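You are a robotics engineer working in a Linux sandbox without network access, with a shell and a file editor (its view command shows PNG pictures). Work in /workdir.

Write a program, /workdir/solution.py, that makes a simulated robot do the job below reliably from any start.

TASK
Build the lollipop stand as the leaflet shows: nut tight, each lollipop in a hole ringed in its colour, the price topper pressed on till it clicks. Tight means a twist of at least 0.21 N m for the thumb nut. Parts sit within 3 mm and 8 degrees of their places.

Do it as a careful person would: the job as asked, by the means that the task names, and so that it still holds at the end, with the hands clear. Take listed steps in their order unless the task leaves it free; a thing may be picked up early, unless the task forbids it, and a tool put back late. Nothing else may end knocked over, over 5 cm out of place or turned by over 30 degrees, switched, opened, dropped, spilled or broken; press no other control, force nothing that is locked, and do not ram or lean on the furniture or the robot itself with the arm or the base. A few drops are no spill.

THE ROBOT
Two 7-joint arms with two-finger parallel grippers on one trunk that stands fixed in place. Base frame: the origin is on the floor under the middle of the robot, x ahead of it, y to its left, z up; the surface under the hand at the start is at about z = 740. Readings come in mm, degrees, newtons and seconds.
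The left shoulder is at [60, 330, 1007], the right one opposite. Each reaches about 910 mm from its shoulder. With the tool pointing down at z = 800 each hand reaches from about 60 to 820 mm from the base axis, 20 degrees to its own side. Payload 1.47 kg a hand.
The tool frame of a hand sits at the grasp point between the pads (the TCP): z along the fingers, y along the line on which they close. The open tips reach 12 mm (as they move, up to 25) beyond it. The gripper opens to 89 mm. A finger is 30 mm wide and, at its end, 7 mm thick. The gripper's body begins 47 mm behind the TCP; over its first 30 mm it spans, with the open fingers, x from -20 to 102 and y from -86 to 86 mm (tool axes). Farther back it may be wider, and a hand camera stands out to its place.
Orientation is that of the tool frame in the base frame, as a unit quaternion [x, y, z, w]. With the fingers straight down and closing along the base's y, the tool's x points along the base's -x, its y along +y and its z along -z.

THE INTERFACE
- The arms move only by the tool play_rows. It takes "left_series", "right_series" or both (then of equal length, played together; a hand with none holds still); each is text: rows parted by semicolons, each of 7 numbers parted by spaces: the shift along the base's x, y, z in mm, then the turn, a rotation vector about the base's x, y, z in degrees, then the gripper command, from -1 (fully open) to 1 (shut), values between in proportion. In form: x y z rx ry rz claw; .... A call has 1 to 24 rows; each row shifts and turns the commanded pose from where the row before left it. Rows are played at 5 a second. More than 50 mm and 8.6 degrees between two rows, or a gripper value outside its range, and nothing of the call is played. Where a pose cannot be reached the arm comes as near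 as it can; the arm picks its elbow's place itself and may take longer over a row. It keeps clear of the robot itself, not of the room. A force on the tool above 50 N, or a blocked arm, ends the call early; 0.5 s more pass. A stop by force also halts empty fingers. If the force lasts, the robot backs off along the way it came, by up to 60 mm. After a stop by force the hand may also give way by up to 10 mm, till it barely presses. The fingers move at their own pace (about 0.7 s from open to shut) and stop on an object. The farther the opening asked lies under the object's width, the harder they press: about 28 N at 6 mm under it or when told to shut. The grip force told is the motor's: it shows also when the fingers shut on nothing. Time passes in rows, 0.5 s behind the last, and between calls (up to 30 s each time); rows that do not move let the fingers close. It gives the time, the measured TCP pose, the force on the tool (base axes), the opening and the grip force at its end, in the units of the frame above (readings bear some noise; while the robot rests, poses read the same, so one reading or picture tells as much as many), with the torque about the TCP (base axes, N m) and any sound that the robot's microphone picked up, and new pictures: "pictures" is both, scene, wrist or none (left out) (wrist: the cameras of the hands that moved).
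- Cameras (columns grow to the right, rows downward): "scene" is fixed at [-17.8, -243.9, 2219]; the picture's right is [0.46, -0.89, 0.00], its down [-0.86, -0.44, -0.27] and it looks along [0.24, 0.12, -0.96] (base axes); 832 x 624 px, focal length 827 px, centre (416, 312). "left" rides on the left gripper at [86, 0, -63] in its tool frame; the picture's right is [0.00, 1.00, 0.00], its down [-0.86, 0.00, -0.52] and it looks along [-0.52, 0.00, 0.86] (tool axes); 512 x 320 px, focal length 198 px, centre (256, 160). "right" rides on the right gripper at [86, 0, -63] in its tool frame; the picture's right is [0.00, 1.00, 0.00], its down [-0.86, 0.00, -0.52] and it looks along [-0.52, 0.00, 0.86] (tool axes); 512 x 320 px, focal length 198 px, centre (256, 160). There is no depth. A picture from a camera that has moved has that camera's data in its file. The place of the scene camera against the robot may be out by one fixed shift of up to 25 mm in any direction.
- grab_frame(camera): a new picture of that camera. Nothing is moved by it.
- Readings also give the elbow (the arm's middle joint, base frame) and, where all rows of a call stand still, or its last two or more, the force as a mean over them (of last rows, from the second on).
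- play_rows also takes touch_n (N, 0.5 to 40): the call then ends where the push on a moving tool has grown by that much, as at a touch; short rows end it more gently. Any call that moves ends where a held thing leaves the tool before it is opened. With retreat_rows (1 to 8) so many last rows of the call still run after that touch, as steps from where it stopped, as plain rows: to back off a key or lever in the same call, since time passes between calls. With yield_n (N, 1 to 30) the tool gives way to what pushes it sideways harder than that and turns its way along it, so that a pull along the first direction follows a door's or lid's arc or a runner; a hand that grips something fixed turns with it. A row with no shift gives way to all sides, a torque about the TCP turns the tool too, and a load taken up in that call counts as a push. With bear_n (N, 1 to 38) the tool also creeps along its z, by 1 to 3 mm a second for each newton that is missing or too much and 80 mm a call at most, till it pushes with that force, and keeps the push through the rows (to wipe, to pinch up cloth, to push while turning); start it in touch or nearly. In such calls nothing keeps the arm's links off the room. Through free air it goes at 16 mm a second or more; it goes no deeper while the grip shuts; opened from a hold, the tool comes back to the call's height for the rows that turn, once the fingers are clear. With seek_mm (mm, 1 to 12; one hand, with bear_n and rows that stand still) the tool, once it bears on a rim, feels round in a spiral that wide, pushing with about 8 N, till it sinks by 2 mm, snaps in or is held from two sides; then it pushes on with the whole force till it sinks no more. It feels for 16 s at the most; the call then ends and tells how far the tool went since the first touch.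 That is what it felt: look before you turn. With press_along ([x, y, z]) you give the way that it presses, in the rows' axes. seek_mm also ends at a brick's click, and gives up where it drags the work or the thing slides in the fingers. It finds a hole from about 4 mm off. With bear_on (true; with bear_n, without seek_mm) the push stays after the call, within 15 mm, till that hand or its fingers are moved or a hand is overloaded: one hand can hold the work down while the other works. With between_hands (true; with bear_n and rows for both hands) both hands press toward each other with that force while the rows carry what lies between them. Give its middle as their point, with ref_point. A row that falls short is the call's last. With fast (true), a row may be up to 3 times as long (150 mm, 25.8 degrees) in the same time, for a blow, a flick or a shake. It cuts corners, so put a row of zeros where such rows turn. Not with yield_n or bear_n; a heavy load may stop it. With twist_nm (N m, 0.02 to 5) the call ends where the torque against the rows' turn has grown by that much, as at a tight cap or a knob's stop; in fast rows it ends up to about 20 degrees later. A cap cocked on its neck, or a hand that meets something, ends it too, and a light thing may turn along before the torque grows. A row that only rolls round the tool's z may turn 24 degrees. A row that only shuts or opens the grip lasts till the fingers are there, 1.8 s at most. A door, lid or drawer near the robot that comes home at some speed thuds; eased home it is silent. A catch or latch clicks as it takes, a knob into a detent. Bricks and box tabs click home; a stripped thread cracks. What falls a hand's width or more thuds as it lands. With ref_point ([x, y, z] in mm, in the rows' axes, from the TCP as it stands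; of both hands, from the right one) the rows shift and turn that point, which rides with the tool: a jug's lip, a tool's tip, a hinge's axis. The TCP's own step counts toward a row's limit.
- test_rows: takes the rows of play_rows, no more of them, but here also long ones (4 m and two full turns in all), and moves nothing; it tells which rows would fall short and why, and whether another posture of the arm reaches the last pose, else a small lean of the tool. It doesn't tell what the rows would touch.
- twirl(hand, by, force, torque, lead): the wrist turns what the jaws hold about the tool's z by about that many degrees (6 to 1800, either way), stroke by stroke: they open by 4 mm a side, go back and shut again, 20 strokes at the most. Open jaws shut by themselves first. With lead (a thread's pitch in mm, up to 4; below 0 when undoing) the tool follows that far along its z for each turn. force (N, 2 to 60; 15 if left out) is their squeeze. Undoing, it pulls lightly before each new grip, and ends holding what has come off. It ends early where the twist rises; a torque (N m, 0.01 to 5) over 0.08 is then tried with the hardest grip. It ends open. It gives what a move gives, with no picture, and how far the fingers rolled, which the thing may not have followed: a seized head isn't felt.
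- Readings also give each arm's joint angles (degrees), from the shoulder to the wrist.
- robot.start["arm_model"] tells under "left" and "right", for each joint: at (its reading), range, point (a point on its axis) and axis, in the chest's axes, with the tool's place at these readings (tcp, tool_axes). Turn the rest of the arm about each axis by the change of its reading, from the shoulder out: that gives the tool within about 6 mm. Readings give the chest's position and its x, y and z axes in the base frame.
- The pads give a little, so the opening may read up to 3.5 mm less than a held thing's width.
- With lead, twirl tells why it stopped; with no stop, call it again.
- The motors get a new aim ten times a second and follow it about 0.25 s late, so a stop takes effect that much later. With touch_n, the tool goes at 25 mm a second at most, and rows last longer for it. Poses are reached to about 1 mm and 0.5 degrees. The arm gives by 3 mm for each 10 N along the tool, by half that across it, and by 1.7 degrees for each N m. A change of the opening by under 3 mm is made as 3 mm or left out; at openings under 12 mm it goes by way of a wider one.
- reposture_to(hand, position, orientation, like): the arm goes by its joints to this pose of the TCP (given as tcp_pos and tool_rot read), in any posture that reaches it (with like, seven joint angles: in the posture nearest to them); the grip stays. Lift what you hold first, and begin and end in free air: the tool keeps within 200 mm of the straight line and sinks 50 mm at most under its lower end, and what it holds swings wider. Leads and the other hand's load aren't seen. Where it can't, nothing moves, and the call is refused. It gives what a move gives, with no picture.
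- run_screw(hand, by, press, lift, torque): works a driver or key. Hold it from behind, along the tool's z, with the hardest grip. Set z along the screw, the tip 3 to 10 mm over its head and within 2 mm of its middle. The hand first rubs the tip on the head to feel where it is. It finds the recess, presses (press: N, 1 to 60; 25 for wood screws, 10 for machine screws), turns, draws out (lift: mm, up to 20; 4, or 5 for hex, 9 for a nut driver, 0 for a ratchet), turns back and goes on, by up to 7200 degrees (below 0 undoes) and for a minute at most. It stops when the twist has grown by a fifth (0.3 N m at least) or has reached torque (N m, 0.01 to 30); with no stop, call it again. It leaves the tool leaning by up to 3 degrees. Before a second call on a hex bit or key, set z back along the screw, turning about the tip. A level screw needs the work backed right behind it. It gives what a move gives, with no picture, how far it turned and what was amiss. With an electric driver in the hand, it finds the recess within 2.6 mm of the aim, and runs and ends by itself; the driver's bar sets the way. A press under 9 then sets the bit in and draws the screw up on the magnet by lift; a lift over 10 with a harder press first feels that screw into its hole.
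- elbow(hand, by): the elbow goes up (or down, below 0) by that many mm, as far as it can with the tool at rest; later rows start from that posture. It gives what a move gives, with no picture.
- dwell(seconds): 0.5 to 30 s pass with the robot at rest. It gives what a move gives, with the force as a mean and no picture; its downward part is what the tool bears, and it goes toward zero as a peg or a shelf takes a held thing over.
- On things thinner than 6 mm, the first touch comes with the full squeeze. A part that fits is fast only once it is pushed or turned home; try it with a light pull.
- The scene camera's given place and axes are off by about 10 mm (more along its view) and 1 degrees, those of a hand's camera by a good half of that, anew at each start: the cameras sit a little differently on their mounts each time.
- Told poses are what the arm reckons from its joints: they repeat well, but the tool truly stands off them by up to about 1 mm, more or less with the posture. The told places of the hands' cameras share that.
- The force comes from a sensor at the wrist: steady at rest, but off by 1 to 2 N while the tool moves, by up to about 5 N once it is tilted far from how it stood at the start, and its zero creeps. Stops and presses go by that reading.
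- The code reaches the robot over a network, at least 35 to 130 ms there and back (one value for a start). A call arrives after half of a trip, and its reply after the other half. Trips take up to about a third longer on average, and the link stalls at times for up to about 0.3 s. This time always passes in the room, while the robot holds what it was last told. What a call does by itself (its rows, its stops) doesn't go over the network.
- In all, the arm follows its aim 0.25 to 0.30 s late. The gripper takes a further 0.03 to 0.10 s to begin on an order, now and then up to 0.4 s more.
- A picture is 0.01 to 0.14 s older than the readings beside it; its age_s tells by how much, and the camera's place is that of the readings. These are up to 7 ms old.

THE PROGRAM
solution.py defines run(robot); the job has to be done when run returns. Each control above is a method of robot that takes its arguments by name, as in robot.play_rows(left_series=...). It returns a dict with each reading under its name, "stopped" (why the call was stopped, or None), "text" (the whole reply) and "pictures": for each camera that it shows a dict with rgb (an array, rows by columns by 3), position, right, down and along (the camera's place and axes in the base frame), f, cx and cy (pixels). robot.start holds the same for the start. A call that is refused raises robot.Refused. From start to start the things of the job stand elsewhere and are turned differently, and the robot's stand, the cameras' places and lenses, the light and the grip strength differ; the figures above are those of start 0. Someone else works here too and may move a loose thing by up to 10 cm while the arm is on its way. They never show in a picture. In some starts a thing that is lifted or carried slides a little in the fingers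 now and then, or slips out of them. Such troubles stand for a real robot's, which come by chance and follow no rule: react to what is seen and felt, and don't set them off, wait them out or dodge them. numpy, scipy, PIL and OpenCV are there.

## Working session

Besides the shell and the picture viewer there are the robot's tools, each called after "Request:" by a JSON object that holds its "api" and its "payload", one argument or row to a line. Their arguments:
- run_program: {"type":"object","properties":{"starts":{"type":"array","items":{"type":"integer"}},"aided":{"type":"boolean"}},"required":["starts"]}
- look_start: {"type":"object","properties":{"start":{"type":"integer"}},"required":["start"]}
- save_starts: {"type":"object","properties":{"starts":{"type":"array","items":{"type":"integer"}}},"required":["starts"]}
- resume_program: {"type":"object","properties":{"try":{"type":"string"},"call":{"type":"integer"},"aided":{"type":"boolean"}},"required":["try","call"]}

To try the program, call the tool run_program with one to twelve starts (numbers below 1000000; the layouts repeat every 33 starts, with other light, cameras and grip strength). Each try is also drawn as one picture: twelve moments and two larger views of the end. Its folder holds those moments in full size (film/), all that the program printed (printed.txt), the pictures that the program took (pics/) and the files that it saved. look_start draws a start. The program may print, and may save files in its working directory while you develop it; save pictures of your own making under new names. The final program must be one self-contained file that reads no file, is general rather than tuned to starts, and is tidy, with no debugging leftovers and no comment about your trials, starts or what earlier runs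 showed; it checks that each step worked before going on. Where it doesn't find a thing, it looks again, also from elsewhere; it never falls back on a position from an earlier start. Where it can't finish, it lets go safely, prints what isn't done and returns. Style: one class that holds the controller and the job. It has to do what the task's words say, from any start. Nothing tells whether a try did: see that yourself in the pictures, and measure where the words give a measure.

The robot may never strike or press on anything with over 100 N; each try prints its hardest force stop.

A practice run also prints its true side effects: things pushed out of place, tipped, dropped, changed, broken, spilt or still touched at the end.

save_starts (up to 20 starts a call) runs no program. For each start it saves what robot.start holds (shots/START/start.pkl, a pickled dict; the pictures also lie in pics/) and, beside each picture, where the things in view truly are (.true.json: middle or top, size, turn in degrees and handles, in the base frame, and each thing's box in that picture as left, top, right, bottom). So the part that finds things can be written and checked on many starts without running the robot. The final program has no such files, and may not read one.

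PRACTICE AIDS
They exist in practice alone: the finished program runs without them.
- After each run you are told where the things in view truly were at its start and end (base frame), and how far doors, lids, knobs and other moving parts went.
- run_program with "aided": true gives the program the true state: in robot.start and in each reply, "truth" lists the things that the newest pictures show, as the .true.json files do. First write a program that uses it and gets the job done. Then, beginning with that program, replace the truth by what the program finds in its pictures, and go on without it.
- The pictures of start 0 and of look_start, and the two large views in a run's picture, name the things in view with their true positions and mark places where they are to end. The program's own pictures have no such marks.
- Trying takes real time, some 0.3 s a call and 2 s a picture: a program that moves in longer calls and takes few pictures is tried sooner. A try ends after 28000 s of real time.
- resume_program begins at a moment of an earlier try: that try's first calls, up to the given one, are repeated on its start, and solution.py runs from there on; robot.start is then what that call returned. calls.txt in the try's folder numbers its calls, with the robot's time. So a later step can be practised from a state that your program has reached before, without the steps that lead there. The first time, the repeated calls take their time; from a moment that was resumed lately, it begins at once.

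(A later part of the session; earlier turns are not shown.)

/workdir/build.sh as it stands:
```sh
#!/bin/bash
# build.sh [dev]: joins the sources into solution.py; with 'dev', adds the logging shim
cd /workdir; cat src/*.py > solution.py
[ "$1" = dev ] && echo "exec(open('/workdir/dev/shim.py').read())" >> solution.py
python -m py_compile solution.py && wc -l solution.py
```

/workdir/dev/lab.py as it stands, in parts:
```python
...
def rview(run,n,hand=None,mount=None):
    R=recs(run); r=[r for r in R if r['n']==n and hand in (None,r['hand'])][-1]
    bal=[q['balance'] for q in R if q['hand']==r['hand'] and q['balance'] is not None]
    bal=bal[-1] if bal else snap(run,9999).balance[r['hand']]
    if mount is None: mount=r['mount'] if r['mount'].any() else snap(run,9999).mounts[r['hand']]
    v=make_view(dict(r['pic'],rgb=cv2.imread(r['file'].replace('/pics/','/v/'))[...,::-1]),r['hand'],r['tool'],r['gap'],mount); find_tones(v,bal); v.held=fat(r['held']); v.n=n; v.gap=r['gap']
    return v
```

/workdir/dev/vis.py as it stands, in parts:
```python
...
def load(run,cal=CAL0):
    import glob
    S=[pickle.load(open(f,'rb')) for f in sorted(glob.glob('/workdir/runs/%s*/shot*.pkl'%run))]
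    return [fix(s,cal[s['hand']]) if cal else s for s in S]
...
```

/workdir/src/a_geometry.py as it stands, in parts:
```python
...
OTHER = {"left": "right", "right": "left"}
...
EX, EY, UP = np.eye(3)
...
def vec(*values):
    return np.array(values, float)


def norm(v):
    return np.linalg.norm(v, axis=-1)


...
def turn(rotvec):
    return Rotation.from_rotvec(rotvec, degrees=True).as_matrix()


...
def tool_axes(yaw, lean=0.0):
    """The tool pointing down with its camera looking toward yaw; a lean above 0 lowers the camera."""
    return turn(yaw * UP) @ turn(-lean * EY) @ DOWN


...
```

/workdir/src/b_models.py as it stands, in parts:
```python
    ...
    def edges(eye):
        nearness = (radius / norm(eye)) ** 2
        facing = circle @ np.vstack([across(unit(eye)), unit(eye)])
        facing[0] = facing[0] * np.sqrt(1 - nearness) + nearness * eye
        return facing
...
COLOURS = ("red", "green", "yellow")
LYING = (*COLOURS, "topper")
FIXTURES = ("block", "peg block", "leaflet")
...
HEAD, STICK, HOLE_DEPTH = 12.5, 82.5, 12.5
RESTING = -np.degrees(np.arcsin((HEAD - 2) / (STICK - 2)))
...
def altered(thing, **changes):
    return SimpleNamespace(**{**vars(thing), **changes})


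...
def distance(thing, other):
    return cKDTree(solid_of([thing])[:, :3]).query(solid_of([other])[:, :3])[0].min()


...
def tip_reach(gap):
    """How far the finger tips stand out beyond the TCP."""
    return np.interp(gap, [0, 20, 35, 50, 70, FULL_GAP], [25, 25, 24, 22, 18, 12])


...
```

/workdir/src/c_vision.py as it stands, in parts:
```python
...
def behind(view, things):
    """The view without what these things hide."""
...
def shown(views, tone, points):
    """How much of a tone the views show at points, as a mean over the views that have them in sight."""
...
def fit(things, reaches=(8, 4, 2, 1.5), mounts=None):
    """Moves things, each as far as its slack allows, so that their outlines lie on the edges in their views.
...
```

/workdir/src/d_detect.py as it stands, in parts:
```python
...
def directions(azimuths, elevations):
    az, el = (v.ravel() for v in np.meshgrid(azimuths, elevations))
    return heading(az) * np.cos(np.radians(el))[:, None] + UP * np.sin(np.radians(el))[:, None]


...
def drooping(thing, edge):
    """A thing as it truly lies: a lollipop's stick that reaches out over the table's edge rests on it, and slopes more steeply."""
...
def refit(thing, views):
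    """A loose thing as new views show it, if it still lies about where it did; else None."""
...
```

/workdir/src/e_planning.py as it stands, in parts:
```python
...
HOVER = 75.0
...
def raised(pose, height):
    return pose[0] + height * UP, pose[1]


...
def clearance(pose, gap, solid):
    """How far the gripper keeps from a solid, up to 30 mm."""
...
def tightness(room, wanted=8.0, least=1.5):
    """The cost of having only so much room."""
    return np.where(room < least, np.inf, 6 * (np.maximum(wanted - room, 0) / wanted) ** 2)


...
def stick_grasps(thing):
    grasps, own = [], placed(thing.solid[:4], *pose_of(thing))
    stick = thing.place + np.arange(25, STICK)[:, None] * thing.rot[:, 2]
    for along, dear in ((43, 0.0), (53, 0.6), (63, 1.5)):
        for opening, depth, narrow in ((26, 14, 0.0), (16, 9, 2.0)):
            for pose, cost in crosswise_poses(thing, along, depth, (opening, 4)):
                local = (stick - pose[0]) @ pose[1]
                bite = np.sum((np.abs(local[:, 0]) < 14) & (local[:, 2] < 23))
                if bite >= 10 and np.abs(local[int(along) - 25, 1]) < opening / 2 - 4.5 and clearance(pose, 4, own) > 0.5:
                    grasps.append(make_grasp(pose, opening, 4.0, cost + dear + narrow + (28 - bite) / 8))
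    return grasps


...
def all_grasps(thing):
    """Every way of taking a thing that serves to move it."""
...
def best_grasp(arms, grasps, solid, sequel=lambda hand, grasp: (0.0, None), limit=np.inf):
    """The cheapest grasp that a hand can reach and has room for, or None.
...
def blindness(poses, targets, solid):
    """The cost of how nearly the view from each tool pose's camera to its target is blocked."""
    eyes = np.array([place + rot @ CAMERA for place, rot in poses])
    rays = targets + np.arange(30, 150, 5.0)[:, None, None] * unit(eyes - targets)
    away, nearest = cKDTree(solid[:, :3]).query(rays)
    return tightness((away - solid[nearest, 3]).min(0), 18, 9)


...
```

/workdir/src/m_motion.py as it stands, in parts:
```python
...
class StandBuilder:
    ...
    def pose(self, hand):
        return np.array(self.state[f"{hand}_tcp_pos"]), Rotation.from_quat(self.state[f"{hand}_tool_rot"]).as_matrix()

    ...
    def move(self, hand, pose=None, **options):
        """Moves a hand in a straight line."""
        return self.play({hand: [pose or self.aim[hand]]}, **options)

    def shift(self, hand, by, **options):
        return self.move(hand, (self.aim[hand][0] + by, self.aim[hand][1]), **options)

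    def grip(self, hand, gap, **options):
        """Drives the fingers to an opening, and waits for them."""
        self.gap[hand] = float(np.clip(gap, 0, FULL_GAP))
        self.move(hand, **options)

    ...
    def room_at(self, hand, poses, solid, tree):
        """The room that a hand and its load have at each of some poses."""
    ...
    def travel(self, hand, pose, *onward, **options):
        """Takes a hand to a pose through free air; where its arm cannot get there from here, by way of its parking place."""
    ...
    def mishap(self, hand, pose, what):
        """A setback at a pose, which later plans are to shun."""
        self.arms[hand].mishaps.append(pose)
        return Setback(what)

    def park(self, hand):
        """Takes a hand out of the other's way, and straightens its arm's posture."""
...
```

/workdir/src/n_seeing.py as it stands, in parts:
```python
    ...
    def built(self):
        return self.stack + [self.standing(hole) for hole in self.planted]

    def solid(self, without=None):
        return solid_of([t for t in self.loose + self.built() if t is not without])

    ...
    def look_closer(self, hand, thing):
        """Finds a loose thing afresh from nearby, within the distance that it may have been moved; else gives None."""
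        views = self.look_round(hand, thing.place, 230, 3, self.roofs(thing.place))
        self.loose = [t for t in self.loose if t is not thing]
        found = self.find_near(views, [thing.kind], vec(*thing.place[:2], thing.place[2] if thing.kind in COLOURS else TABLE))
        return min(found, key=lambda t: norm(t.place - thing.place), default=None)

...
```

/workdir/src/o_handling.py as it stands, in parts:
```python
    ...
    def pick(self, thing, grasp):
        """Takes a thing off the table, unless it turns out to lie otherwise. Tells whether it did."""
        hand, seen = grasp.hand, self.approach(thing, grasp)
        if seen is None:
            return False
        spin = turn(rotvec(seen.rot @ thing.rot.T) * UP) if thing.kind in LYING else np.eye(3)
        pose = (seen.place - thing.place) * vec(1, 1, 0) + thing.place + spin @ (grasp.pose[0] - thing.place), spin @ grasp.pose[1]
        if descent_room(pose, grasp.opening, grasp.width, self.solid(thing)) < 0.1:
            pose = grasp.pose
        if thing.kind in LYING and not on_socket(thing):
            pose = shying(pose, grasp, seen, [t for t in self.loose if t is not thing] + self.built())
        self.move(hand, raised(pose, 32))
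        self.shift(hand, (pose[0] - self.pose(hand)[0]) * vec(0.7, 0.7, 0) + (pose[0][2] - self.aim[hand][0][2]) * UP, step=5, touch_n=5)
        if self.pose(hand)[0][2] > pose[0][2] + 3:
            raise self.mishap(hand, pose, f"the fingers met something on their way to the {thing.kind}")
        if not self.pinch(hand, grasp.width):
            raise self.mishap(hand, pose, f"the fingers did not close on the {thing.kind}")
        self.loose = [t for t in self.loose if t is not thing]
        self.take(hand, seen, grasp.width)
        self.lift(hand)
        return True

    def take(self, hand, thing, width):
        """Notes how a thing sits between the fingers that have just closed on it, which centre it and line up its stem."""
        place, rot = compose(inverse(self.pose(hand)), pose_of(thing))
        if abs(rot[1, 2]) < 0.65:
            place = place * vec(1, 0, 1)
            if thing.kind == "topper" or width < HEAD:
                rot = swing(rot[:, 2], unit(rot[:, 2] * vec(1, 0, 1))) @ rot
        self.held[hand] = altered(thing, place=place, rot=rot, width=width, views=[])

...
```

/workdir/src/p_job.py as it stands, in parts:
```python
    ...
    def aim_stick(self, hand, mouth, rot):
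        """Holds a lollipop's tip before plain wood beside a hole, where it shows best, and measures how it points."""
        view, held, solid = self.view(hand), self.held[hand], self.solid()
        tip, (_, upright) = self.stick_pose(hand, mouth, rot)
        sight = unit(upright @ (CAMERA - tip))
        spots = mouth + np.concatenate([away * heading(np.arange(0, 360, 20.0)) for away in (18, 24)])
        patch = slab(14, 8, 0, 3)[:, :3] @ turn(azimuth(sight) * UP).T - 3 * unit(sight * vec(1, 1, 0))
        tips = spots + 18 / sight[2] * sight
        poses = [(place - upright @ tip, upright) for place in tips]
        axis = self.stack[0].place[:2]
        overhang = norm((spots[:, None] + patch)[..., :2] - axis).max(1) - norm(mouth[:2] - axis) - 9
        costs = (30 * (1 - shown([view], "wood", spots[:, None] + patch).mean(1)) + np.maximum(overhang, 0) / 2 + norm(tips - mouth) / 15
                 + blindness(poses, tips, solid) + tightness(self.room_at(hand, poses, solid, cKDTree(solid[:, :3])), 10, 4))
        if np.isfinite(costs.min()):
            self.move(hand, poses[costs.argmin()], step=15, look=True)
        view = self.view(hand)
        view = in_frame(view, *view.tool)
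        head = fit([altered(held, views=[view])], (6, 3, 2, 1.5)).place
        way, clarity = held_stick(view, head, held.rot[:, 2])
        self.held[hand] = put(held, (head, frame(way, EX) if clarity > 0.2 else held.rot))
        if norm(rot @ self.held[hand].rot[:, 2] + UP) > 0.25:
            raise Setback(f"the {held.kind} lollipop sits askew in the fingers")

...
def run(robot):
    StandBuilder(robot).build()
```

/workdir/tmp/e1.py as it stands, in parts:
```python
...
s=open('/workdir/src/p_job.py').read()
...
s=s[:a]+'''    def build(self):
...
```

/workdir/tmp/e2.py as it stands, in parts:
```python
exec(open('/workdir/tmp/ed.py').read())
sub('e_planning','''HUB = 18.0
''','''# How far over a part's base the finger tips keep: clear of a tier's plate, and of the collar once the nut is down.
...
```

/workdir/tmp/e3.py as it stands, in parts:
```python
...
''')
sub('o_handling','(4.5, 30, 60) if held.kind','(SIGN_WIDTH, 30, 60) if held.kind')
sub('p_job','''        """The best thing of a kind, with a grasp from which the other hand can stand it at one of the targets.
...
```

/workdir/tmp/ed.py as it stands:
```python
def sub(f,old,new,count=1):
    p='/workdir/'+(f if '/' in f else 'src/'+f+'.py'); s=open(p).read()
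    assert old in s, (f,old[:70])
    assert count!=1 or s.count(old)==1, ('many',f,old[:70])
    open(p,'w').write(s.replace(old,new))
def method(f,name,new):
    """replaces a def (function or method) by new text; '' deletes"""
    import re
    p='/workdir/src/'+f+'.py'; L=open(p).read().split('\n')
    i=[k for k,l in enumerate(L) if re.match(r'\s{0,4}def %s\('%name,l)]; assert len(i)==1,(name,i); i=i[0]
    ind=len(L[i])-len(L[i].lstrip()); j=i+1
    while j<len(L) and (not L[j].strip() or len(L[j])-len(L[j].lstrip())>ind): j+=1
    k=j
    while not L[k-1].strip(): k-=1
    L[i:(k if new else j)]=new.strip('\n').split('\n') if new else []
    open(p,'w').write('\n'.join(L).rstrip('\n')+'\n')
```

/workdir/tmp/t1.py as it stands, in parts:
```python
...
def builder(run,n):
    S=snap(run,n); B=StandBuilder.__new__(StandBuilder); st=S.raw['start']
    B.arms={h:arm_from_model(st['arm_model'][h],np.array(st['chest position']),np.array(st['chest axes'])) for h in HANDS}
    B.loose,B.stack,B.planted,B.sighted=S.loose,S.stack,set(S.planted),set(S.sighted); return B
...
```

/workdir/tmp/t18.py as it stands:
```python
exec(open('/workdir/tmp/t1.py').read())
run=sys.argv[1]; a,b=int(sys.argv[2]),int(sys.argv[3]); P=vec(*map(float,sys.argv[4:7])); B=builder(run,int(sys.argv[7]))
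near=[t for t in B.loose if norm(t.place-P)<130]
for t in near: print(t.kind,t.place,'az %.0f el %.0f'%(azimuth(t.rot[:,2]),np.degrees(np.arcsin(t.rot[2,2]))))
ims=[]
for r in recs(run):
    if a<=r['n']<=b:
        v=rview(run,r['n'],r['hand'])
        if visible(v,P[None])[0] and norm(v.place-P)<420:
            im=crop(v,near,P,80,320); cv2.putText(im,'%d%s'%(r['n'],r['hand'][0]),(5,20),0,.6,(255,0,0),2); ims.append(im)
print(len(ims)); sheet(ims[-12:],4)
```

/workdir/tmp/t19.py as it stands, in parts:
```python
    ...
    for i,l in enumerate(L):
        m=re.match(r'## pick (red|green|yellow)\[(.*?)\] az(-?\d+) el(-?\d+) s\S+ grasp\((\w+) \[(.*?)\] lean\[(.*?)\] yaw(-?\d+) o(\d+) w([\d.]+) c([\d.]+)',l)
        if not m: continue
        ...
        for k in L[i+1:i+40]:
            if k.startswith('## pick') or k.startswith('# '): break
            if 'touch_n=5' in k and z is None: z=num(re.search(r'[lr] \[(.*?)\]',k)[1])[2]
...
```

```bash
cd /workdir && grep -h "pick \(red\|green\|yellow\).*w25" runs/0[2-4]*/log.txt | head -3 | cut -c1-170; sed -i "s/m=re.match(r'## pick/m=re.match(r'#+ pick/; s/if k.startswith('## pick')/if re.match('#+ pick',k)/" tmp/t19.py; python tmp/t19.py | sed 's/np.float64//g' | tail -2 | cut -c1-3500; grep -n "def snap" -A14 dev/shim.py dev/lab.py | head -50
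```

```text
### pick red[ 253.1 -207.9  752.5] az166 el-18 s0.79 grasp(left [ 256.  -210.5  769.2] lean[10.3 10.9  0. ] yaw136 o38 w25.0 c2.3) @253
### pick red[ 535.2 -291.   752.5] az32 el-7 s0.64 grasp(right [ 538.6 -292.8  771. ] lean[ 7.  13.2  0. ] yaw-118 o38 w25.0 c4.0) @206
### pick red[ 362.3 -285.2  752.5] az-10 el-7 s0.60 grasp(right [ 369.8 -284.5  770.4] lean[-2.9 29.9  0. ] yaw-174 o38 w25.0 c3.7) @253
102 [((-2.7), (-1.1), 33, 'ok'), ((-1.7), (-0.5), 33, 'ok'), ((-1.7), (-0.3), 33, 'ok'), ((-1.6), (-0.6), 33, 'ok'), ((0.4), (0.3), 33, 'ok'), ((1.3), (-0.4), 33, 'ok'), ((1.3), (0.2), 33, 'ok'), ((1.3), (0.5), 33, 'ok'), ((1.3), (0.7), 33, 'ok'), ((1.4), (-1.9), 33, 'ok'), ((1.4), (-1.6), 33, 'ok'), ((1.4), (-1.4), 33, 'ok'), ((1.4), (-1.1), 33, 'ok'), ((1.4), (-0.7), 33, 'ok'), ((1.4), (-0.6), 33, 'ok'), ((1.4), (-0.5), 33, 'ok'), ((1.4), (-0.4), 33, 'ok'), ((1.4), (-0.2), 33, 'ok'), ((1.4), (-0.1), 33, 'ok'), ((1.4), (0.2), 33, 'ok'), ((1.4), (0.3), 33, 'ok'), ((1.4), (0.4), 33, 'ok'), ((1.4), (0.8), 33, 'ok'), ((1.4), (1.0), 33, 'ok'), ((1.4), (1.5), 33, 'ok'), ((4.3), (-1.7), 33, 'ok'), ((4.3), (-1.5), 33, 'ok'), ((5.7), (-1.9), 38, 'ok'), ((5.7), (-1.7), 38, 'ok'), ((5.7), (-0.8), 38, 'ok'), ((5.7), (-0.3), 38, 'ok'), ((5.7), (0.1), 38, 'ok'), ((5.7), (0.5), 38, 'ok'), ((5.7), (0.6), 38, 'ok'), ((6.1), (-0.5), 38, 'ok'), ((6.1), (-0.1), 38, 'ok'), ((6.1), (0.0), 38, 'ok'), ((6.1), (0.0), 38, 'ok'), ((6.1), (0.0), 38, 'ok'), ((6.1), (0.2), 38, 'ok'), ((6.1), (1.2), 38, 'ok'), ((7.8), (-1.5), 38, 'ok'), ((7.9), (-1.3), 38, 'ok'), ((7.9), (-1.2), 38, 'ok'), ((7.9), (-1.0), 38, 'ok'), ((7.9), (-1.0), 38, 'ok'), ((7.9), (-0.8), 38, 'ok'), ((7.9), (-0.8), 38, 'ok'), ((7.9), (-0.7), 38, 'ok'), ((7.9), (-0.6), 38, 'ok'), ((7.9), (-0.6), 38, 'ok'), ((7.9), (-0.6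), 38, 'ok'), ((7.9), (-0.5), 38, 'ok'), ((7.9), (-0.5), 38, 'ok'), ((7.9), (-0.4), 38, 'ok'), ((7.9), (-0.4), 38, 'ok'), ((7.9), (-0.4), 38, 'ok'), ((7.9), (-0.4), 38, 'ok'), ((7.9), (-0.2), 38, 'ok'), ((7.9), (0.0), 38, 'ok'), ((7.9), (0.1), 38, 'ok'), ((7.9), (0.1), 38, 'ok'), ((7.9), (0.1), 38, 'ok'), ((7.9), (0.2), 38, 'ok'), ((7.9), (0.2), 38, 'ok'), ((7.9), (0.3), 38, 'ok'), ((10.0), (-1.6), 38, 'ok'), ((10.0), (-1.3), 38, 'ok'), ((10.0), (-1.3), 38, 'ok'), ((10.0), (-1.1), 38, 'ok'), ((10.0), (-0.9), 38, 'ok'), ((10.0), (-0.9), 38, 'ok'), ((10.0), (-0.8), 38, 'ok'), ((10.0), (-0.7), 38, 'ok'), ((10.0), (-0.7), 38, 'ok'), ((10.0), (-0.7), 38, 'ok'), ((10.0), (-0.7), 38, 'ok'), ((10.0), (-0.6), 38, 'ok'), ((10.0), (-0.5), 38, 'ok'), ((10.0), (-0.5), 38, 'ok'), ((10.0), (-0.5), 38, 'ok'), ((10.0), (-0.5), 38, 'ok'), ((10.0), (-0.5), 38, 'ok'), ((10.0), (-0.3), 38, 'ok'), ((10.0), (-0.3), 38, 'ok'), ((10.0), (-0.2), 38, 'ok'), ((10.0), (-0.1), 38, 'ok'), ((10.0), (-0.1), 38, 'ok'), ((10.0), (-0.1), 38, 'ok'), ((10.0), (0.0), 38, 'ok'), ((10.0), (0.0), 38, 'ok'), ((10.0), (0.1), 38, 'ok'), ((10.0), (0.2), 38, 'ok'), ((10.0), (0.3), 38, 'ok'), ((10.0), (0.3), 38, 'ok'), ((10.0), (0.8), 38, 'ok'), ((10.0), (1.0), 38, 'ok'), ((10.0), (1.1), 38, 'ok'), ((10.0), (1.2), 38, 'ok'), ((10.0), (1.4), 38, 'ok'), ((10.0), (2.5), 38, 'ok'), ((10.0), (3.2), 38, 'the fingers met something')]
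cost [ 0.3   4.6   8.96 12.2  20.7 ]
dev/shim.py:29:    def snap(s):
dev/shim.py-30-        skip = ('robot', 'state', 'arms', 'vacated', 'loose', 'stack', 'planted', 'held', 'references', 'n', 'lg', 'vf', 'pic', 'start0', 'depth')
dev/shim.py-31-        _pk.dump(dict(n=s.n, start=s.start0, plain={k: v for k, v in vars(s).items() if k not in skip},
dev/shim.py-32-                      loose=[_slim(t) for t in s.loose], stack=[_slim(t) for t in s.stack], planted={k: _slim(s.standing(k)) for k in s.planted},
dev/shim.py-33-                      held={k: _slim(t) for k, t in s.held.items()},
dev/shim.py-34-                      references=[(_slim(t), [v.rec for v in t.views]) for t in s.references]), open(f'snap{s.n:04d}.pkl', 'wb'))
dev/shim.py-35-    def call(s, control, **o):
dev/shim.py-36-        try: r = super().call(control, **o)
dev/shim.py-37-        except Setback as e:
dev/shim.py-38-            s.note('REFUSED', control, str(e)[:300], {k: str(v)[:200] for k, v in o.items()}); raise
dev/shim.py-39-        s.n += 1
dev/shim.py-40-        if control == 'test_rows':
dev/shim.py-41-            if 'fall short' in r['text']: s.note('  %4d test' % s.n, r['text'][:200])
dev/shim.py-42-            return r
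dev/shim.py-43-        for h in (r.get('pictures') or {}): s.pic[h] = s.n
--
dev/lab.py:106:def snap(run,n):
dev/lab.py-107-    fs=sorted(glob.glob(run_dir(run)+'/snap*.pkl')); f=[f for f in fs if int(f[-8:-4])<=n][-1]; S=pickle.load(open(f,'rb'))
dev/lab.py-108-    return SimpleNamespace(n=S['n'],loose=[fat(t) for t in S['loose']],stack=[fat(t) for t in S['stack']],planted={k:fat(t) for k,t in S['planted'].items()},raw=S,**S['plain'])
dev/lab.py-109-def rview(run,n,hand=None,mount=None):
dev/lab.py-110-    R=recs(run); r=[r for r in R if r['n']==n and hand in (None,r['hand'])][-1]
dev/lab.py-111-    bal=[q['balance'] for q in R if q['hand']==r['hand'] and q['balance'] is not None]
dev/lab.py-112-    bal=bal[-1] if bal else snap(run,9999).balance[r['hand']]
dev/lab.py-113-    if mount is None: mount=r['mount'] if r['mount'].any() else snap(run,9999).mounts[r['hand']]
dev/lab.py-114-    v=make_view(dict(r['pic'],rgb=cv2.imread(r['file'].replace('/pics/','/v/'))[...,::-1]),r['hand'],r['tool'],r['gap'],mount); find_tones(v,bal); v.held=fat(r['held']); v.n=n; v.gap=r['gap']
dev/lab.py-115-    return v
```

```bash
cd /workdir && python - <<'EOF'
exec(open('/workdir/tmp/ed.py').read())
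sub('e_planning','''bite = np.sum((np.abs(local[:, 0]) < 14) & (local[:, 2] < 23))''','''bite = np.sum((np.abs(local[:, 0]) < 14) & (local[:, 2] < tip_reach(4) - 3.5))''')
sub('o_handling','''        self.move(hand, raised(pose, 32))
        self.shift(hand, (pose[0] - self.pose(hand)[0]) * vec(0.7, 0.7, 0) + (pose[0][2] - self.aim[hand][0][2]) * UP, step=5, touch_n=5)
        if self.pose(hand)[0][2] > pose[0][2] + 3:
            raise self.mishap(hand, pose, f"the fingers met something on their way to the {thing.kind}")
''','''        if not self.descend(hand, pose):
            raise self.mishap(hand, pose, f"the fingers met something on their way to the {thing.kind}")
''')
sub('o_handling','''    def take(self, hand, thing, width):''','''    def descend(self, hand, pose):
        """Brings an open hand down to a grasp's pose, making up for how far it stands off its aim. Tells whether it got there."""
        self.move(hand, raised(pose, 32))
        drift = (pose[0] - self.pose(hand)[0]) * vec(0.7, 0.7, 0)
        touched = self.shift(hand, drift + (pose[0][2] - self.aim[hand][0][2]) * UP, step=5, touch_n=5)
        short = self.pose(hand)[0][2] - pose[0][2]
        if not touched and short > 1:
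            self.shift(hand, -0.8 * min(short, 3) * UP, touch_n=5)
        return self.pose(hand)[0][2] < pose[0][2] + 3

    def take(self, hand, thing, width):''')
EOF
cat > tmp/t20.py <<'EOF'
import os
os.environ['OPENBLAS_NUM_THREADS']='1'
exec(open('/workdir/tmp/t1.py').read())
import re
E=pickle.load(open('/workdir/tmp/edges.pkl','rb')); E.update({19:225,20:225,23:275})
num=lambda s:np.array([float(x) for x in re.findall(r'-?\d+\.?\d*',s)])
done=set()
for f in sorted(glob.glob('/workdir/runs/0[2-4]*/log.txt'))[::-1]:
    L=open(f).read().split('\n'); run=f.split('/')[3]; k=int(run.split('start')[1])%33
    if not L[0].startswith('# survey @0'): continue
    for i,l in enumerate(L):
        m=re.match(r'#+ pick (red|green|yellow)\[(.*?)\] az(-?\d+) el(-?\d+) s\S+ grasp\((\w+) \[(.*?)\] lean\[(.*?)\] yaw(-?\d+) o(\d+) w([\d.]+) c([\d.]+).*@(\d+)',l)
        if not m or float(m[10])!=4: continue
        P=num(m[2]); way=directions(float(m[3]),float(m[4]) if m[4]!='-7' else RESTING)[0]; pos=num(m[6]); rot=turn(num(m[7]))@tool_axes(float(m[8]))
        loc=(P+np.arange(25,STICK)[:,None]*way-pos)@rot; ins=np.sort(25-loc[np.abs(loc[:,0])<14,2])[::-1]; mg=ins[min(9,len(ins)-1)]
        key=(k,*np.round(P[:2]/25))
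        if mg>=3.5 or key in done: continue
        done.add(key)
        try: B=builder(run,int(m[12]))
        except Exception: continue
        t=min(B.loose,key=lambda t:norm(t.place-P))
        if norm(t.place-P)>3: continue
        B.loose=[drooping(u,E[k]) for u in B.loose]; t=min(B.loose,key=lambda t:norm(t.place-P)); solid=B.solid(t)
        g=lambda g: None if g is None else (g.hand,round(g.cost,1),g.width,g.opening)
        gs=best_grasp(B.arms,stick_grasps(t),solid); ga=best_grasp(B.arms,all_grasps(t),solid)
        print(run,m[12],t.kind,P,'mg %.1f c%s'%(mg,m[11]),g(gs),g(ga),[ (u.kind,g(best_grasp(B.arms,all_grasps(u),B.solid(u)))) for u in B.loose if u is not t and u.kind not in FIXTURES and distance(u,t)<50] if ga is None else '',flush=True)
EOF
time python tmp/t20.py
```

```text
049_start169 481 green [ 372.7 -453.   752.5] mg 2.9 c9.0 None ('right', 2.2, 25.0, 38) 
049_start163 238 red [ 316.  -297.3  752.5] mg 2.7 c8.6 ('right', 6.8, 4.0, 16) ('right', 3.0, 25.0, 38) 
049_start163 270 red [ 270.2 -206.7  752.5] mg 2.3 c15.0 None ('right', 7.2, 25.0, 33) 
049_start163 413 green [268.3 148.6 752.5] mg 2.5 c5.2 None ('left', 2.3, 25.0, 38) 
049_start159 186 red [501.6 -12.1 752.5] mg 2.5 c10.6 None ('left', 2.1, 25.0, 38) 
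049_start145 392 green [ 424.9 -211.3  752.5] mg 3.4 c2.9 ('left', 4.2, 4.0, 26) ('left', 2.0, 25.0, 38) 
049_start137 464 green [ 232.2 -302.8  752.5] mg 2.5 c12.3 None ('right', 3.4, 25.0, 38) 
048_start164 321 green [ 802.3 -177.3  752.5] mg 3.0 c1.3 ('right', 2.6, 4.0, 26) ('right', 2.2, 25.0, 38) 
048_start164 380 green [531.5  68.6 752.5] mg 2.9 c2.3 ('left', 3.7, 4.0, 26) ('left', 3.0, 25.0, 38) 
048_start161 248 red [ 728.5 -370.   752.5] mg 2.0 c8.9 None ('right', 3.0, 25.0, 38) 
048_start155 405 green [ 449.8 -367.1  752.5] mg 3.0 c1.3 ('right', 0.1, 4.0, 26) ('right', 0.1, 4.0, 26) 
048_start152 234 red [ 244.  -463.   752.5] mg 2.9 c1.6 ('right', 1.6, 4.0, 26) ('right', 1.6, 4.0, 26) 
048_start151 228 red [606.  -92.4 752.5] mg 3.0 c2.5 ('left', 4.9, 4.0, 26) ('left', 2.0, 25.0, 38) 
048_start149 388 green [ 476.7 -154.7  752.5] mg 3.0 c2.6 ('left', 4.5, 4.0, 16) ('left', 2.0, 25.0, 38) 
048_start147 444 green [ 472.2 -181.   752.5] mg 3.0 c1.4 ('left', 2.1, 4.0, 16) ('left', 2.1, 4.0, 16) 
048_start135 433 green [ 588.2 -157.5  752.5] mg 2.7 c3.5 ('right', 4.1, 4.0, 26) ('left', 3.1, 25.0, 38) 
048_start133 571 yellow [ 275.2 -388.5  752.5] mg 3.4 c4.6 ('right', 4.4, 4.0, 16) ('right', 2.7, 25.0, 38) 
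032_start84 404 green [408.7 -64.4 752.5] mg 2.1 c10.4 ('left', 7.0, 4.0, 26) ('left', 2.0, 25.0, 38) 
032_start75 399 green [616.3 -78.9 752.5] mg 2.8 c6.9 ('right', 5.3, 4.0, 16) ('left', 2.0, 25.0, 38) 
032_start73 247 red [ 262.9 -222.6  752.5] mg 3.0 c1.6 ('right', 1.6, 4.0, 26) ('right', 1.6, 4.0, 26) 
028_start63 244 red [ 494.3 -401.8  752.5] mg 2.5 c9.0 None ('right', 7.2, 25.0, 33) 
028_start63 280 red [ 649.  -174.   752.5] mg 2.4 c11.5 None ('right', 2.0, 25.0, 38) 
028_start63 386 green [ 605.3 -148.5  752.5] mg 3.0 c2.1 ('left', 2.4, 4.0, 26) ('right', 2.0, 25.0, 38) 
028_start60 442 red [ 676.3 -505.8  752.5] mg 2.9 c9.3 ('right', -0.0, 4.0, 26) ('right', -0.0, 4.0, 26) 
028_start60 537 green [ 598.9 -393.2  752.5] mg 2.4 c10.8 None ('right', 2.0, 25.0, 38) 
028_start59 362 green [ 355.9 -231.1  752.5] mg 3.4 c2.9 ('left', 3.7, 4.0, 16) ('left', 2.0, 25.0, 38) 
028_start58 285 red [712.3 116.4 752.5] mg 3.0 c8.0 ('left', 2.2, 4.0, 16) ('left', 2.2, 4.0, 16) 
028_start57 187 red [ 775.1 -189.6  752.5] mg 2.9 c1.3 ('right', 1.4, 4.0, 26) ('right', 1.4, 4.0, 26) 
028_start55 173 red [ 252.7 -380.8  752.5] mg 2.7 c5.0 None ('right', 3.2, 25.0, 38) 
025_start54 237 red [ 342.5 -140.3  752.5] mg 2.1 c7.4 ('left', 9.1, 4.0, 16) ('left', 2.0, 25.0, 38) 
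025_start49 394 green [ 550.8 -131.3  752.5] mg 2.4 c9.8 None ('right', 2.2, 25.0, 38) 
025_start40 291 red [ 555.6 -247.3  752.5] mg 2.5 c6.9 ('right', -0.0, 4.0, 26) ('right', -0.0, 4.0, 26) 
024_start43 528 yellow [390.3  39.6 752.5] mg 2.7 c4.1 ('right', 8.7, 4.0, 16) ('right', 3.3, 25.0, 38) 
024_start41 367 green [569.1  52.7 752.5] mg 2.6 c6.5 ('left', 7.2, 4.0, 16) ('left', 2.0, 25.0, 38) 
024_start33 523 yellow [340.  -63.7 752.5] mg 3.0 c1.3 ('right', 2.6, 4.0, 26) ('right', 2.3, 25.0, 38) 
023_start46 487 green [ 424.8 -213.1  752.5] mg 3.4 c3.0 ('left', 5.1, 4.0, 16) ('left', 2.0, 25.0, 38) 
real	1m12.247s
user	1m12.135s
sys	0m0.092s
```

```bash
cd /workdir && ./lg 049_start158 343 354 | cut -c1-200; python tmp/t18.py 049_start158 0 366 335 -245 752 346
```

```text
 343 699.6 r2 r [401.4,84.1,902.2] g24.8 F[-0.2,-0.3,0.7] 
 344 700.6 r2 r [402.5,83.5,902.0] g24.8 F[0.0,-0.2,0.7] 
 345 703.2 r11 touch_n=3 r [402.1,83.9,883.8] g24.8 F[0.0,-0.3,1.2] T
 346 704.2 r1 r [401.3,83.5,883.8] g38.0 F[0.0,-0.3,1.0] 
 347 705.6 r4 [pic] r [401.2,83.5,928.7] g38.0 F[0.1,-0.2,0.7] 
# plant green @347
## pick green[ 354.8 -231.8 752.5] az-152 el-6 s0.71 grasp(right [ 299.7 -261.7 766.5] lean[0. 0. 0.] yaw-152 o26 w4.0 c3.6) @347
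 348 709.8 elbow r0 by=300 r [401.7,83.2,928.7] g38.0 F[0.0,-0.1,0.7] right hand out of reach, approached as far as the arm can: row 1
 350 713.6 r13 [pic] r [295.7,-258.7,841.0] g43.9 F[0.1,-0.1,1.0] 
 351 714.7 r1 r [295.6,-258.7,840.9] g26.0 F[0.2,-0.1,0.9] 
 352 715.5 r1 r [295.8,-258.5,799.0] g26.0 F[0.2,-0.1,0.9] 
 353 717.0 r7 touch_n=5 r [297.4,-259.8,787.9] g26.0 F[-0.9,-0.1,3.2] T
!! SETBACK the fingers met something on their way to the green
# free_hands @353
 354 718.0 r1 l [306.1,559.6,1038.5] g40.7 F[-0.2,1.1,0.0] 
green [ 354.77 -231.85  752.5 ] az -152 el -6
green [ 347.27 -278.29  752.5 ] az -128 el 15
yellow [ 261.1  -267.77  752.5 ] az -167 el -16
yellow [ 404.15 -190.22  752.5 ] az 148 el -7
15
```

View /workdir/tmp/a.png

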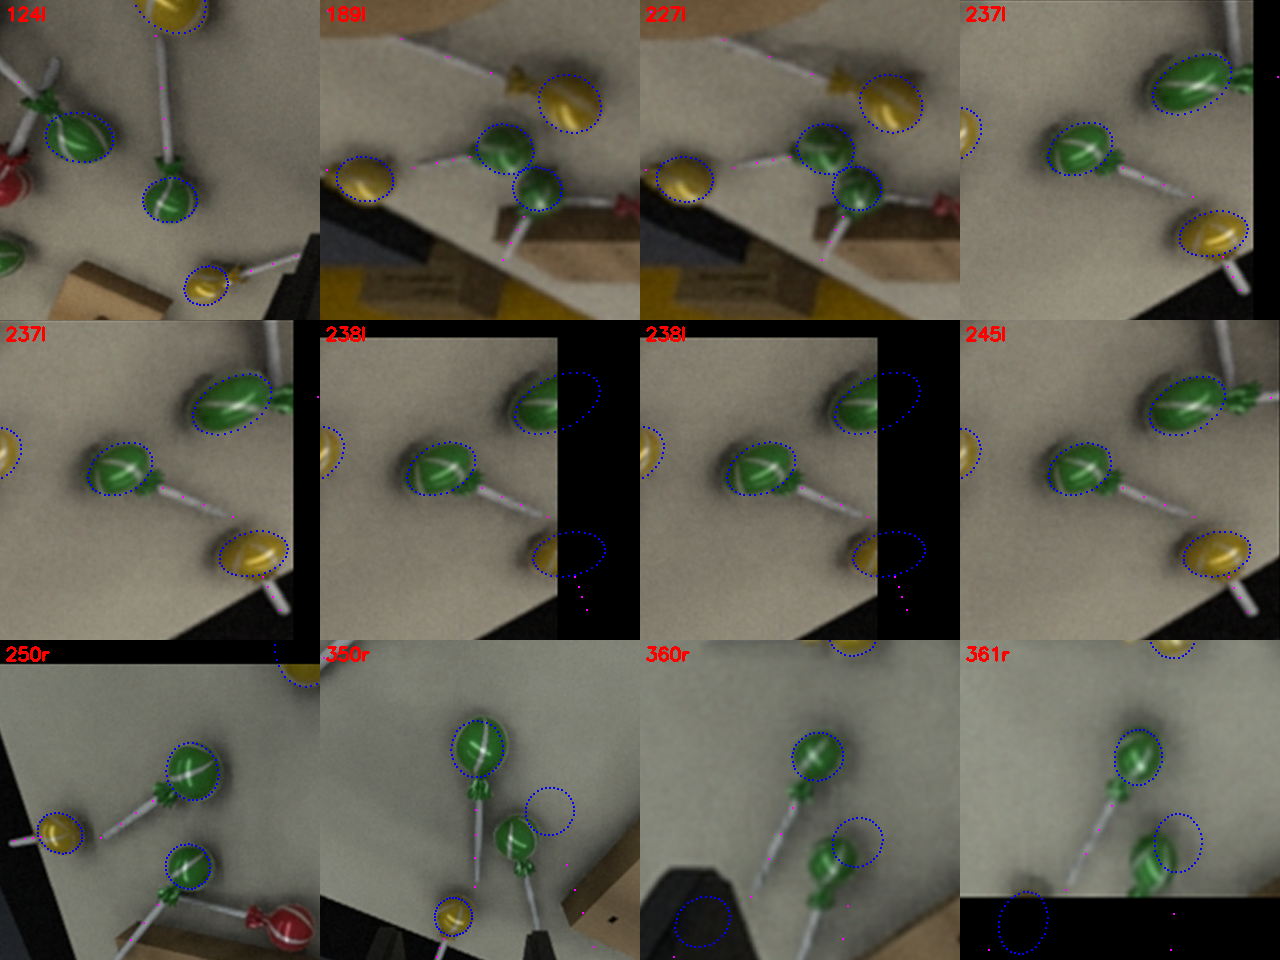

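```bash
cd /workdir && sed -n 1,208p src/c_vision.py | grep -n "def behind" -A12; grep -n "^def fit(" -A48 src/c_vision.py; cat > tmp/t21.py <<'EOF'
import os
os.environ['OPENBLAS_NUM_THREADS']='1'
exec(open('/workdir/tmp/t1.py').read())
cv2.setNumThreads(1)
import re
num=lambda s:np.array([float(x) for x in re.findall(r'-?\d+\.?\d*',s)])
out=[]
for f in sorted(glob.glob('/workdir/runs/0[2-4]*/log.txt'))[::-1][int(sys.argv[1])::2]:
    L=open(f).read().split('\n'); run=f.split('/')[3]
    if not L[0].startswith('# survey @0') or run<'025': continue
    snaps={int(g[-8:-4]) for g in glob.glob('/workdir/runs/%s/snap*.pkl'%run)}
    for i,l in enumerate(L):
        m=re.match(r'#+ pick (red|green|yellow|topper)\[(.*?)\].*grasp\((\w+) .*@(\d+)',l)
        if not m or int(m[4]) not in snaps: continue
        pic=next((k for k in L[i+1:i+12] if '[pic]' in k),None)
        if pic is None: continue
        try: B=builder(run,int(m[4])); v=rview(run,int(pic.split()[0]),m[3])
        except Exception as e: continue
        t=min(B.loose,key=lambda t:norm(t.place-num(m[2])))
        res=next((k[:70] for k in L[i+1:i+40] if 'SETBACK' in k or '=> pick' in k),'')
        for u in B.loose:
            if u is not t and u.kind in COLOURS and distance(u,t)<60:
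                w=behind(v,[o for o in B.loose+B.built() if o is not u and norm(o.place-v.place)<norm(u.place-v.place) and o.kind not in FIXTURES])
                h=fit([altered(u,views=[w],slack=vec(30,30,1,.02,.02,.02))],(8,4,2))
                out.append((run,v.n,v.hand,u.kind,u.place,round(distance(u,t)),h.sighted,round(h.support,2),round(float(norm(h.place-u.place)),1),res))
pickle.dump(out,open('/workdir/tmp/nb%s.pkl'%sys.argv[1],'wb'))
EOF
time (python tmp/t21.py 0 & python tmp/t21.py 1; wait); python - <<'EOF'
import pickle,numpy as np
R=sum((pickle.load(open('/workdir/tmp/nb%d.pkl'%k,'rb')) for k in (0,1)),[])
print(len(R),np.percentile([r[6] for r in R],[5,25,50,75]))
S=[r for r in R if r[6]>=8]; print(len(S),np.percentile([r[7] for r in S],[1,5,25,50]),np.percentile([r[8] for r in S],[50,75,90,95,99]))
for r in sorted(S,key=lambda r:r[:2]):
    if r[7]<0.25 or r[8]>5: print(r[0],r[1],r[2][0],r[3],r[4].round(),*r[5:9],r[9][:60] if 'SETB' in r[9] else '')
EOF
```

```text
37:def behind(view, things):
38-    """The view without what these things hide."""
39-    clear = view.clear.copy()
40-    for thing in things:
41-        for _, points, _ in outline(view, thing):
42-            paint_out(clear, view, points, 5)
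43-    return altered(view, clear=clear)
44-
45-
46-def in_frame(view, place, rot):
47-    """The view with its camera's pose given in another frame."""
48-    return altered(view, place=(view.place - place) @ rot, rot=rot.T @ view.rot)
49-
175:def fit(things, reaches=(8, 4, 2, 1.5), mounts=None):
176-    """Moves things, each as far as its slack allows, so that their outlines lie on the edges in their views.
177-
178-    With mounts, the cameras' mounting errors are fitted as well. Each thing is given its support:
179-    the share of its outline in sight that lies on an edge."""
180-    count = len(things)
181-    stiff = np.concatenate([t.slack for t in things] + [MOUNT_SLACK] * len(HANDS)) ** -2.0
182-    moved = np.zeros((count + len(HANDS), 6))
183-    if mounts is not None:
184-        moved[count:] = [mounts[h] for h in HANDS]
185-    for reach in reaches:
186-        blocks = [np.zeros((0, moved.size + 4))]
187-        for k, thing in enumerate(things):
188-            for hand, offset, trust, scale, by_thing, by_mount in edge_rows(thing, reach):
189-                rows = np.zeros((len(offset), *moved.shape))
190-                rows[:, k], rows[:, count + HANDS.index(hand)] = by_thing, by_mount * (mounts is not None)
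191-                blocks.append(np.c_[np.full(len(offset), k), offset, trust, scale, rows.reshape(len(offset), -1)])
192-        table = np.concatenate(blocks)
193-        (owners, offsets, trusts, scales), rows = table[:, :4].T, table[:, 4:]
194-        change = np.zeros(moved.size)
195-        for spread in np.geomspace(1, 0.25, 5):
196-            weight = trusts / (1 + ((offsets - rows @ change) / np.maximum(0.5, spread * reach * scales)) ** 2) ** 2
197-            change = np.linalg.solve(rows.T * weight @ rows + np.diag(stiff), rows.T * weight @ offsets - stiff * moved.ravel())
198-        close = (trusts > 0) & (np.abs(offsets - rows @ change) < np.maximum(0.9, 0.9 * scales))
199-        moved += change.reshape(-1, 6)
200-        for k, (thing, (shift, spin)) in enumerate(zip(things, change.reshape(-1, 2, 3))):
201-            thing.place, thing.rot = thing.place + shift, turn(spin) @ thing.rot
202-            thing.sighted = np.sum(owners == k)
203-            thing.support = close[owners == k].sum() / max(thing.sighted, 15)
204-        if mounts is not None:
205-            mounts.update(zip(HANDS, moved[count:].copy()))
206-            for view in (v for t in things for v in t.views):
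207-                mount_view(view, mounts[view.hand])
208-    return things[0]
373 [ 0. 24. 36. 36.]
324 [0.14  0.443 0.64  0.705] [1.6   2.4   3.3   4.2   8.786]
025_start53 208 r red [ 251. -461.  759.] 44 22 0.09 6.3 
028_start57 384 r yellow [296.  -6. 752.] 31 9 0.07 2.1 
028_start59 368 l green [ 349. -279.  752.] 39 36 0.14 9.2 !! SETBACK the fingers met something on their way to the gre
028_start60 544 r yellow [ 652. -382.  752.] 31 36 0.36 7.4 
032_start75 151 r yellow [390.  63. 752.] 51 8 0.2 1.4 
032_start77 261 r green [ 480. -301.  752.] 28 36 0.31 6.0 
032_start84 254 r yellow [ 451. -246.  752.] 60 16 0.38 9.7 
032_start92 366 l green [ 350. -279.  752.] 39 36 0.22 14.0 !! SETBACK the fingers met something on their way to the gre
032_start93 418 r yellow [ 554. -371.  752.] 47 23 0.57 5.8 
048_start133 241 r red [ 263. -187.  752.] 31 8 0.0 0.0 
048_start152 421 r yellow [ 539. -351.  752.] 29 21 0.43 5.9 
049_start158 350 r green [ 347. -278.  752.] 37 36 0.14 11.5 !! SETBACK the fingers met something on their way to the gre
real	0m7.224s
user	0m12.874s
sys	0m0.619s
```

```bash
cd /workdir && python - <<'EOF'
exec(open('/workdir/tmp/ed.py').read())
method('o_handling','approach','''    def stirred(self, thing, view):
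        """A lollipop close by a lying thing that a view shows to have rolled from its place, or None."""
        for other in self.loose if thing.kind in LYING else ():
            if other is not thing and other.kind in COLOURS and distance(other, thing) < 60:
                before = [t for t in self.loose + self.built()
                          if t.kind not in FIXTURES and norm(t.place - view.place) < norm(other.place - view.place)]
                head = fit([altered(other, views=[behind(view, before)], slack=vec(30, 30, 1, 0.02, 0.02, 0.02))], (8, 4, 2))
                if head.sighted >= 16 and (head.support < 0.25 or norm(head.place - other.place) > 7):
                    return other
        return None

    def approach(self, thing, grasp):
        """Brings a hand over a thing for a last look, and gives the thing as it shows; None if it or a neighbour has moved."""
        hand, hover = grasp.hand, raised(grasp.pose, HOVER)
        self.park(OTHER[hand])
        self.gap[hand] = max(grasp.opening, 44 * (clearance(hover, 44, self.solid()) > 8))
        self.travel(hand, hover, grasp.pose, look=True)
        view = self.view(hand)
        seen = refit(thing, [view])
        doubted = thing if seen is None or norm(seen.place - thing.place) > 8 else self.stirred(thing, view)
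        if doubted is not None:
            found = self.look_closer(hand, doubted)
            if found is None:
                raise self.mishap(hand, grasp.pose, f"the {doubted.kind} is not where it was")
            if norm(found.place - doubted.place) > 4 or norm(found.rot[:, 2] - doubted.rot[:, 2]) > 0.1:
                return None
            self.loose = [doubted if t is found else t for t in self.loose]
            seen = found if doubted is thing else seen
            self.gap[hand] = grasp.opening
            self.travel(hand, hover, grasp.pose)
        if self.gap[hand] != grasp.opening:
            self.grip(hand, grasp.opening)
        return altered(seen, place=thing.place) if norm(seen.place - thing.place) < 2.5 else seen
''')
sub('p_job','''        costs = (30 * (1 - shown([view], "wood", spots[:, None] + patch).mean(1)) + np.maximum(overhang, 0) / 2 + norm(tips - mouth) / 15
                 + blindness(poses, tips, solid) + tightness(self.room_at(hand, poses, solid, cKDTree(solid[:, :3])), 10, 4))
''','''        costs = 30 * (1 - shown([view], "wood", spots[:, None] + patch).mean(1)) + np.maximum(overhang, 0) / 2
        costs += norm(tips - mouth) / 15 + blindness(poses, tips, solid)
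        costs += tightness(self.room_at(hand, poses, solid, cKDTree(solid[:, :3])), 10, 4)
''')
EOF
sed -n 12,75p src/o_handling.py; cp -r src bak/src_050; ./build.sh && python tmp/lint.py | head -5; ./build.sh dev; grep -n "_trace(" dev/shim.py | cut -c1-150
```

```text
    def pinch(self, hand, width, **options):
        """Closes the fingers, and tells whether they have something of this width between them."""
        self.grip(hand, width - 10, **options)
        return width - 2.5 < self.opening(hand) < width + 2.5

    def stirred(self, thing, view):
        """A lollipop close by a lying thing that a view shows to have rolled from its place, or None."""
        for other in self.loose if thing.kind in LYING else ():
            if other is not thing and other.kind in COLOURS and distance(other, thing) < 60:
                before = [t for t in self.loose + self.built()
                          if t.kind not in FIXTURES and norm(t.place - view.place) < norm(other.place - view.place)]
                head = fit([altered(other, views=[behind(view, before)], slack=vec(30, 30, 1, 0.02, 0.02, 0.02))], (8, 4, 2))
                if head.sighted >= 16 and (head.support < 0.25 or norm(head.place - other.place) > 7):
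                    return other
        return None

    def approach(self, thing, grasp):
        """Brings a hand over a thing for a last look, and gives the thing as it shows; None if it or a neighbour has moved."""
        hand, hover = grasp.hand, raised(grasp.pose, HOVER)
        self.park(OTHER[hand])
        self.gap[hand] = max(grasp.opening, 44 * (clearance(hover, 44, self.solid()) > 8))
        self.travel(hand, hover, grasp.pose, look=True)
        view = self.view(hand)
        seen = refit(thing, [view])
        doubted = thing if seen is None or norm(seen.place - thing.place) > 8 else self.stirred(thing, view)
        if doubted is not None:
            found = self.look_closer(hand, doubted)
            if found is None:
                raise self.mishap(hand, grasp.pose, f"the {doubted.kind} is not where it was")
            if norm(found.place - doubted.place) > 4 or norm(found.rot[:, 2] - doubted.rot[:, 2]) > 0.1:
                return None
            self.loose = [doubted if t is found else t for t in self.loose]
            seen = found if doubted is thing else seen
            self.gap[hand] = grasp.opening
            self.travel(hand, hover, grasp.pose)
        if self.gap[hand] != grasp.opening:
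            self.grip(hand, grasp.opening)
        return altered(seen, place=thing.place) if norm(seen.place - thing.place) < 2.5 else seen

    def pick(self, thing, grasp):
        """Takes a thing off the table, unless it turns out to lie otherwise. Tells whether it did."""
        hand, seen = grasp.hand, self.approach(thing, grasp)
        if seen is None:
            return False
        spin = turn(rotvec(seen.rot @ thing.rot.T) * UP) if thing.kind in LYING else np.eye(3)
        pose = (seen.place - thing.place) * vec(1, 1, 0) + thing.place + spin @ (grasp.pose[0] - thing.place), spin @ grasp.pose[1]
        if descent_room(pose, grasp.opening, grasp.width, self.solid(thing)) < 0.1:
            pose = grasp.pose
        if thing.kind in LYING and not on_socket(thing):
            pose = shying(pose, grasp, seen, [t for t in self.loose if t is not thing] + self.built())
        if not self.descend(hand, pose):
            raise self.mishap(hand, pose, f"the fingers met something on their way to the {thing.kind}")
        if not self.pinch(hand, grasp.width):
            raise self.mishap(hand, pose, f"the fingers did not close on the {thing.kind}")
        self.loose = [t for t in self.loose if t is not thing]
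        self.take(hand, seen, grasp.width)
        self.lift(hand)
        return True

    def descend(self, hand, pose):
        """Brings an open hand down to a grasp's pose, making up for how far it stands off its aim. Tells whether it got there."""
        self.move(hand, raised(pose, 32))
        drift = (pose[0] - self.pose(hand)[0]) * vec(0.7, 0.7, 0)
2275 solution.py
unused method __init__
undefined set()
undefined self set()
max len 135 7
red 6; yellow 8; green 2; wood 11; table 3; ground 3; pale 7; black 4; dark 4; stick 2; white 2; 2276 solution.py
72:def _trace(name, top=False, after=None):
86:for _n in ('thread', 'plant', 'crown', 'free_hands'): _trace(_n, True)
87:for _n in ('pick', 'hand_over', 'relocate', 'lay_down', 'lower', 'screw', 'tighten'): _trace(_n, after=lambda s, r, *a: [_brief(t) for t in s.held.
88:_trace('survey', True, lambda s, r: f'missing {s.missing()} planted {len(s.planted)} mounts {s.mounts}\n      ' + '\n      '.join(_brief(t) + f' st
89:_trace('sight_stand', after=lambda s, r, h: f'{_brief(s.stack[0])} {_brief(s.gauges())} {s.mounts[h]}')
90:_trace('look_closer', after=lambda s, r, *a: _brief(r))
91:_trace('find_socket', after=lambda s, r, h, *a: f'{s.held[h].place}')
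92:_trace('check_stand', after=lambda s, r, *a: _brief(s.gauges()[-1]))
93:_trace('aim_stick', after=lambda s, r, h, *a: f'hole {a[0]} tip {s.held[h].place + STICK * s.held[h].rot[:, 2]} head {s.held[h].place}')
```

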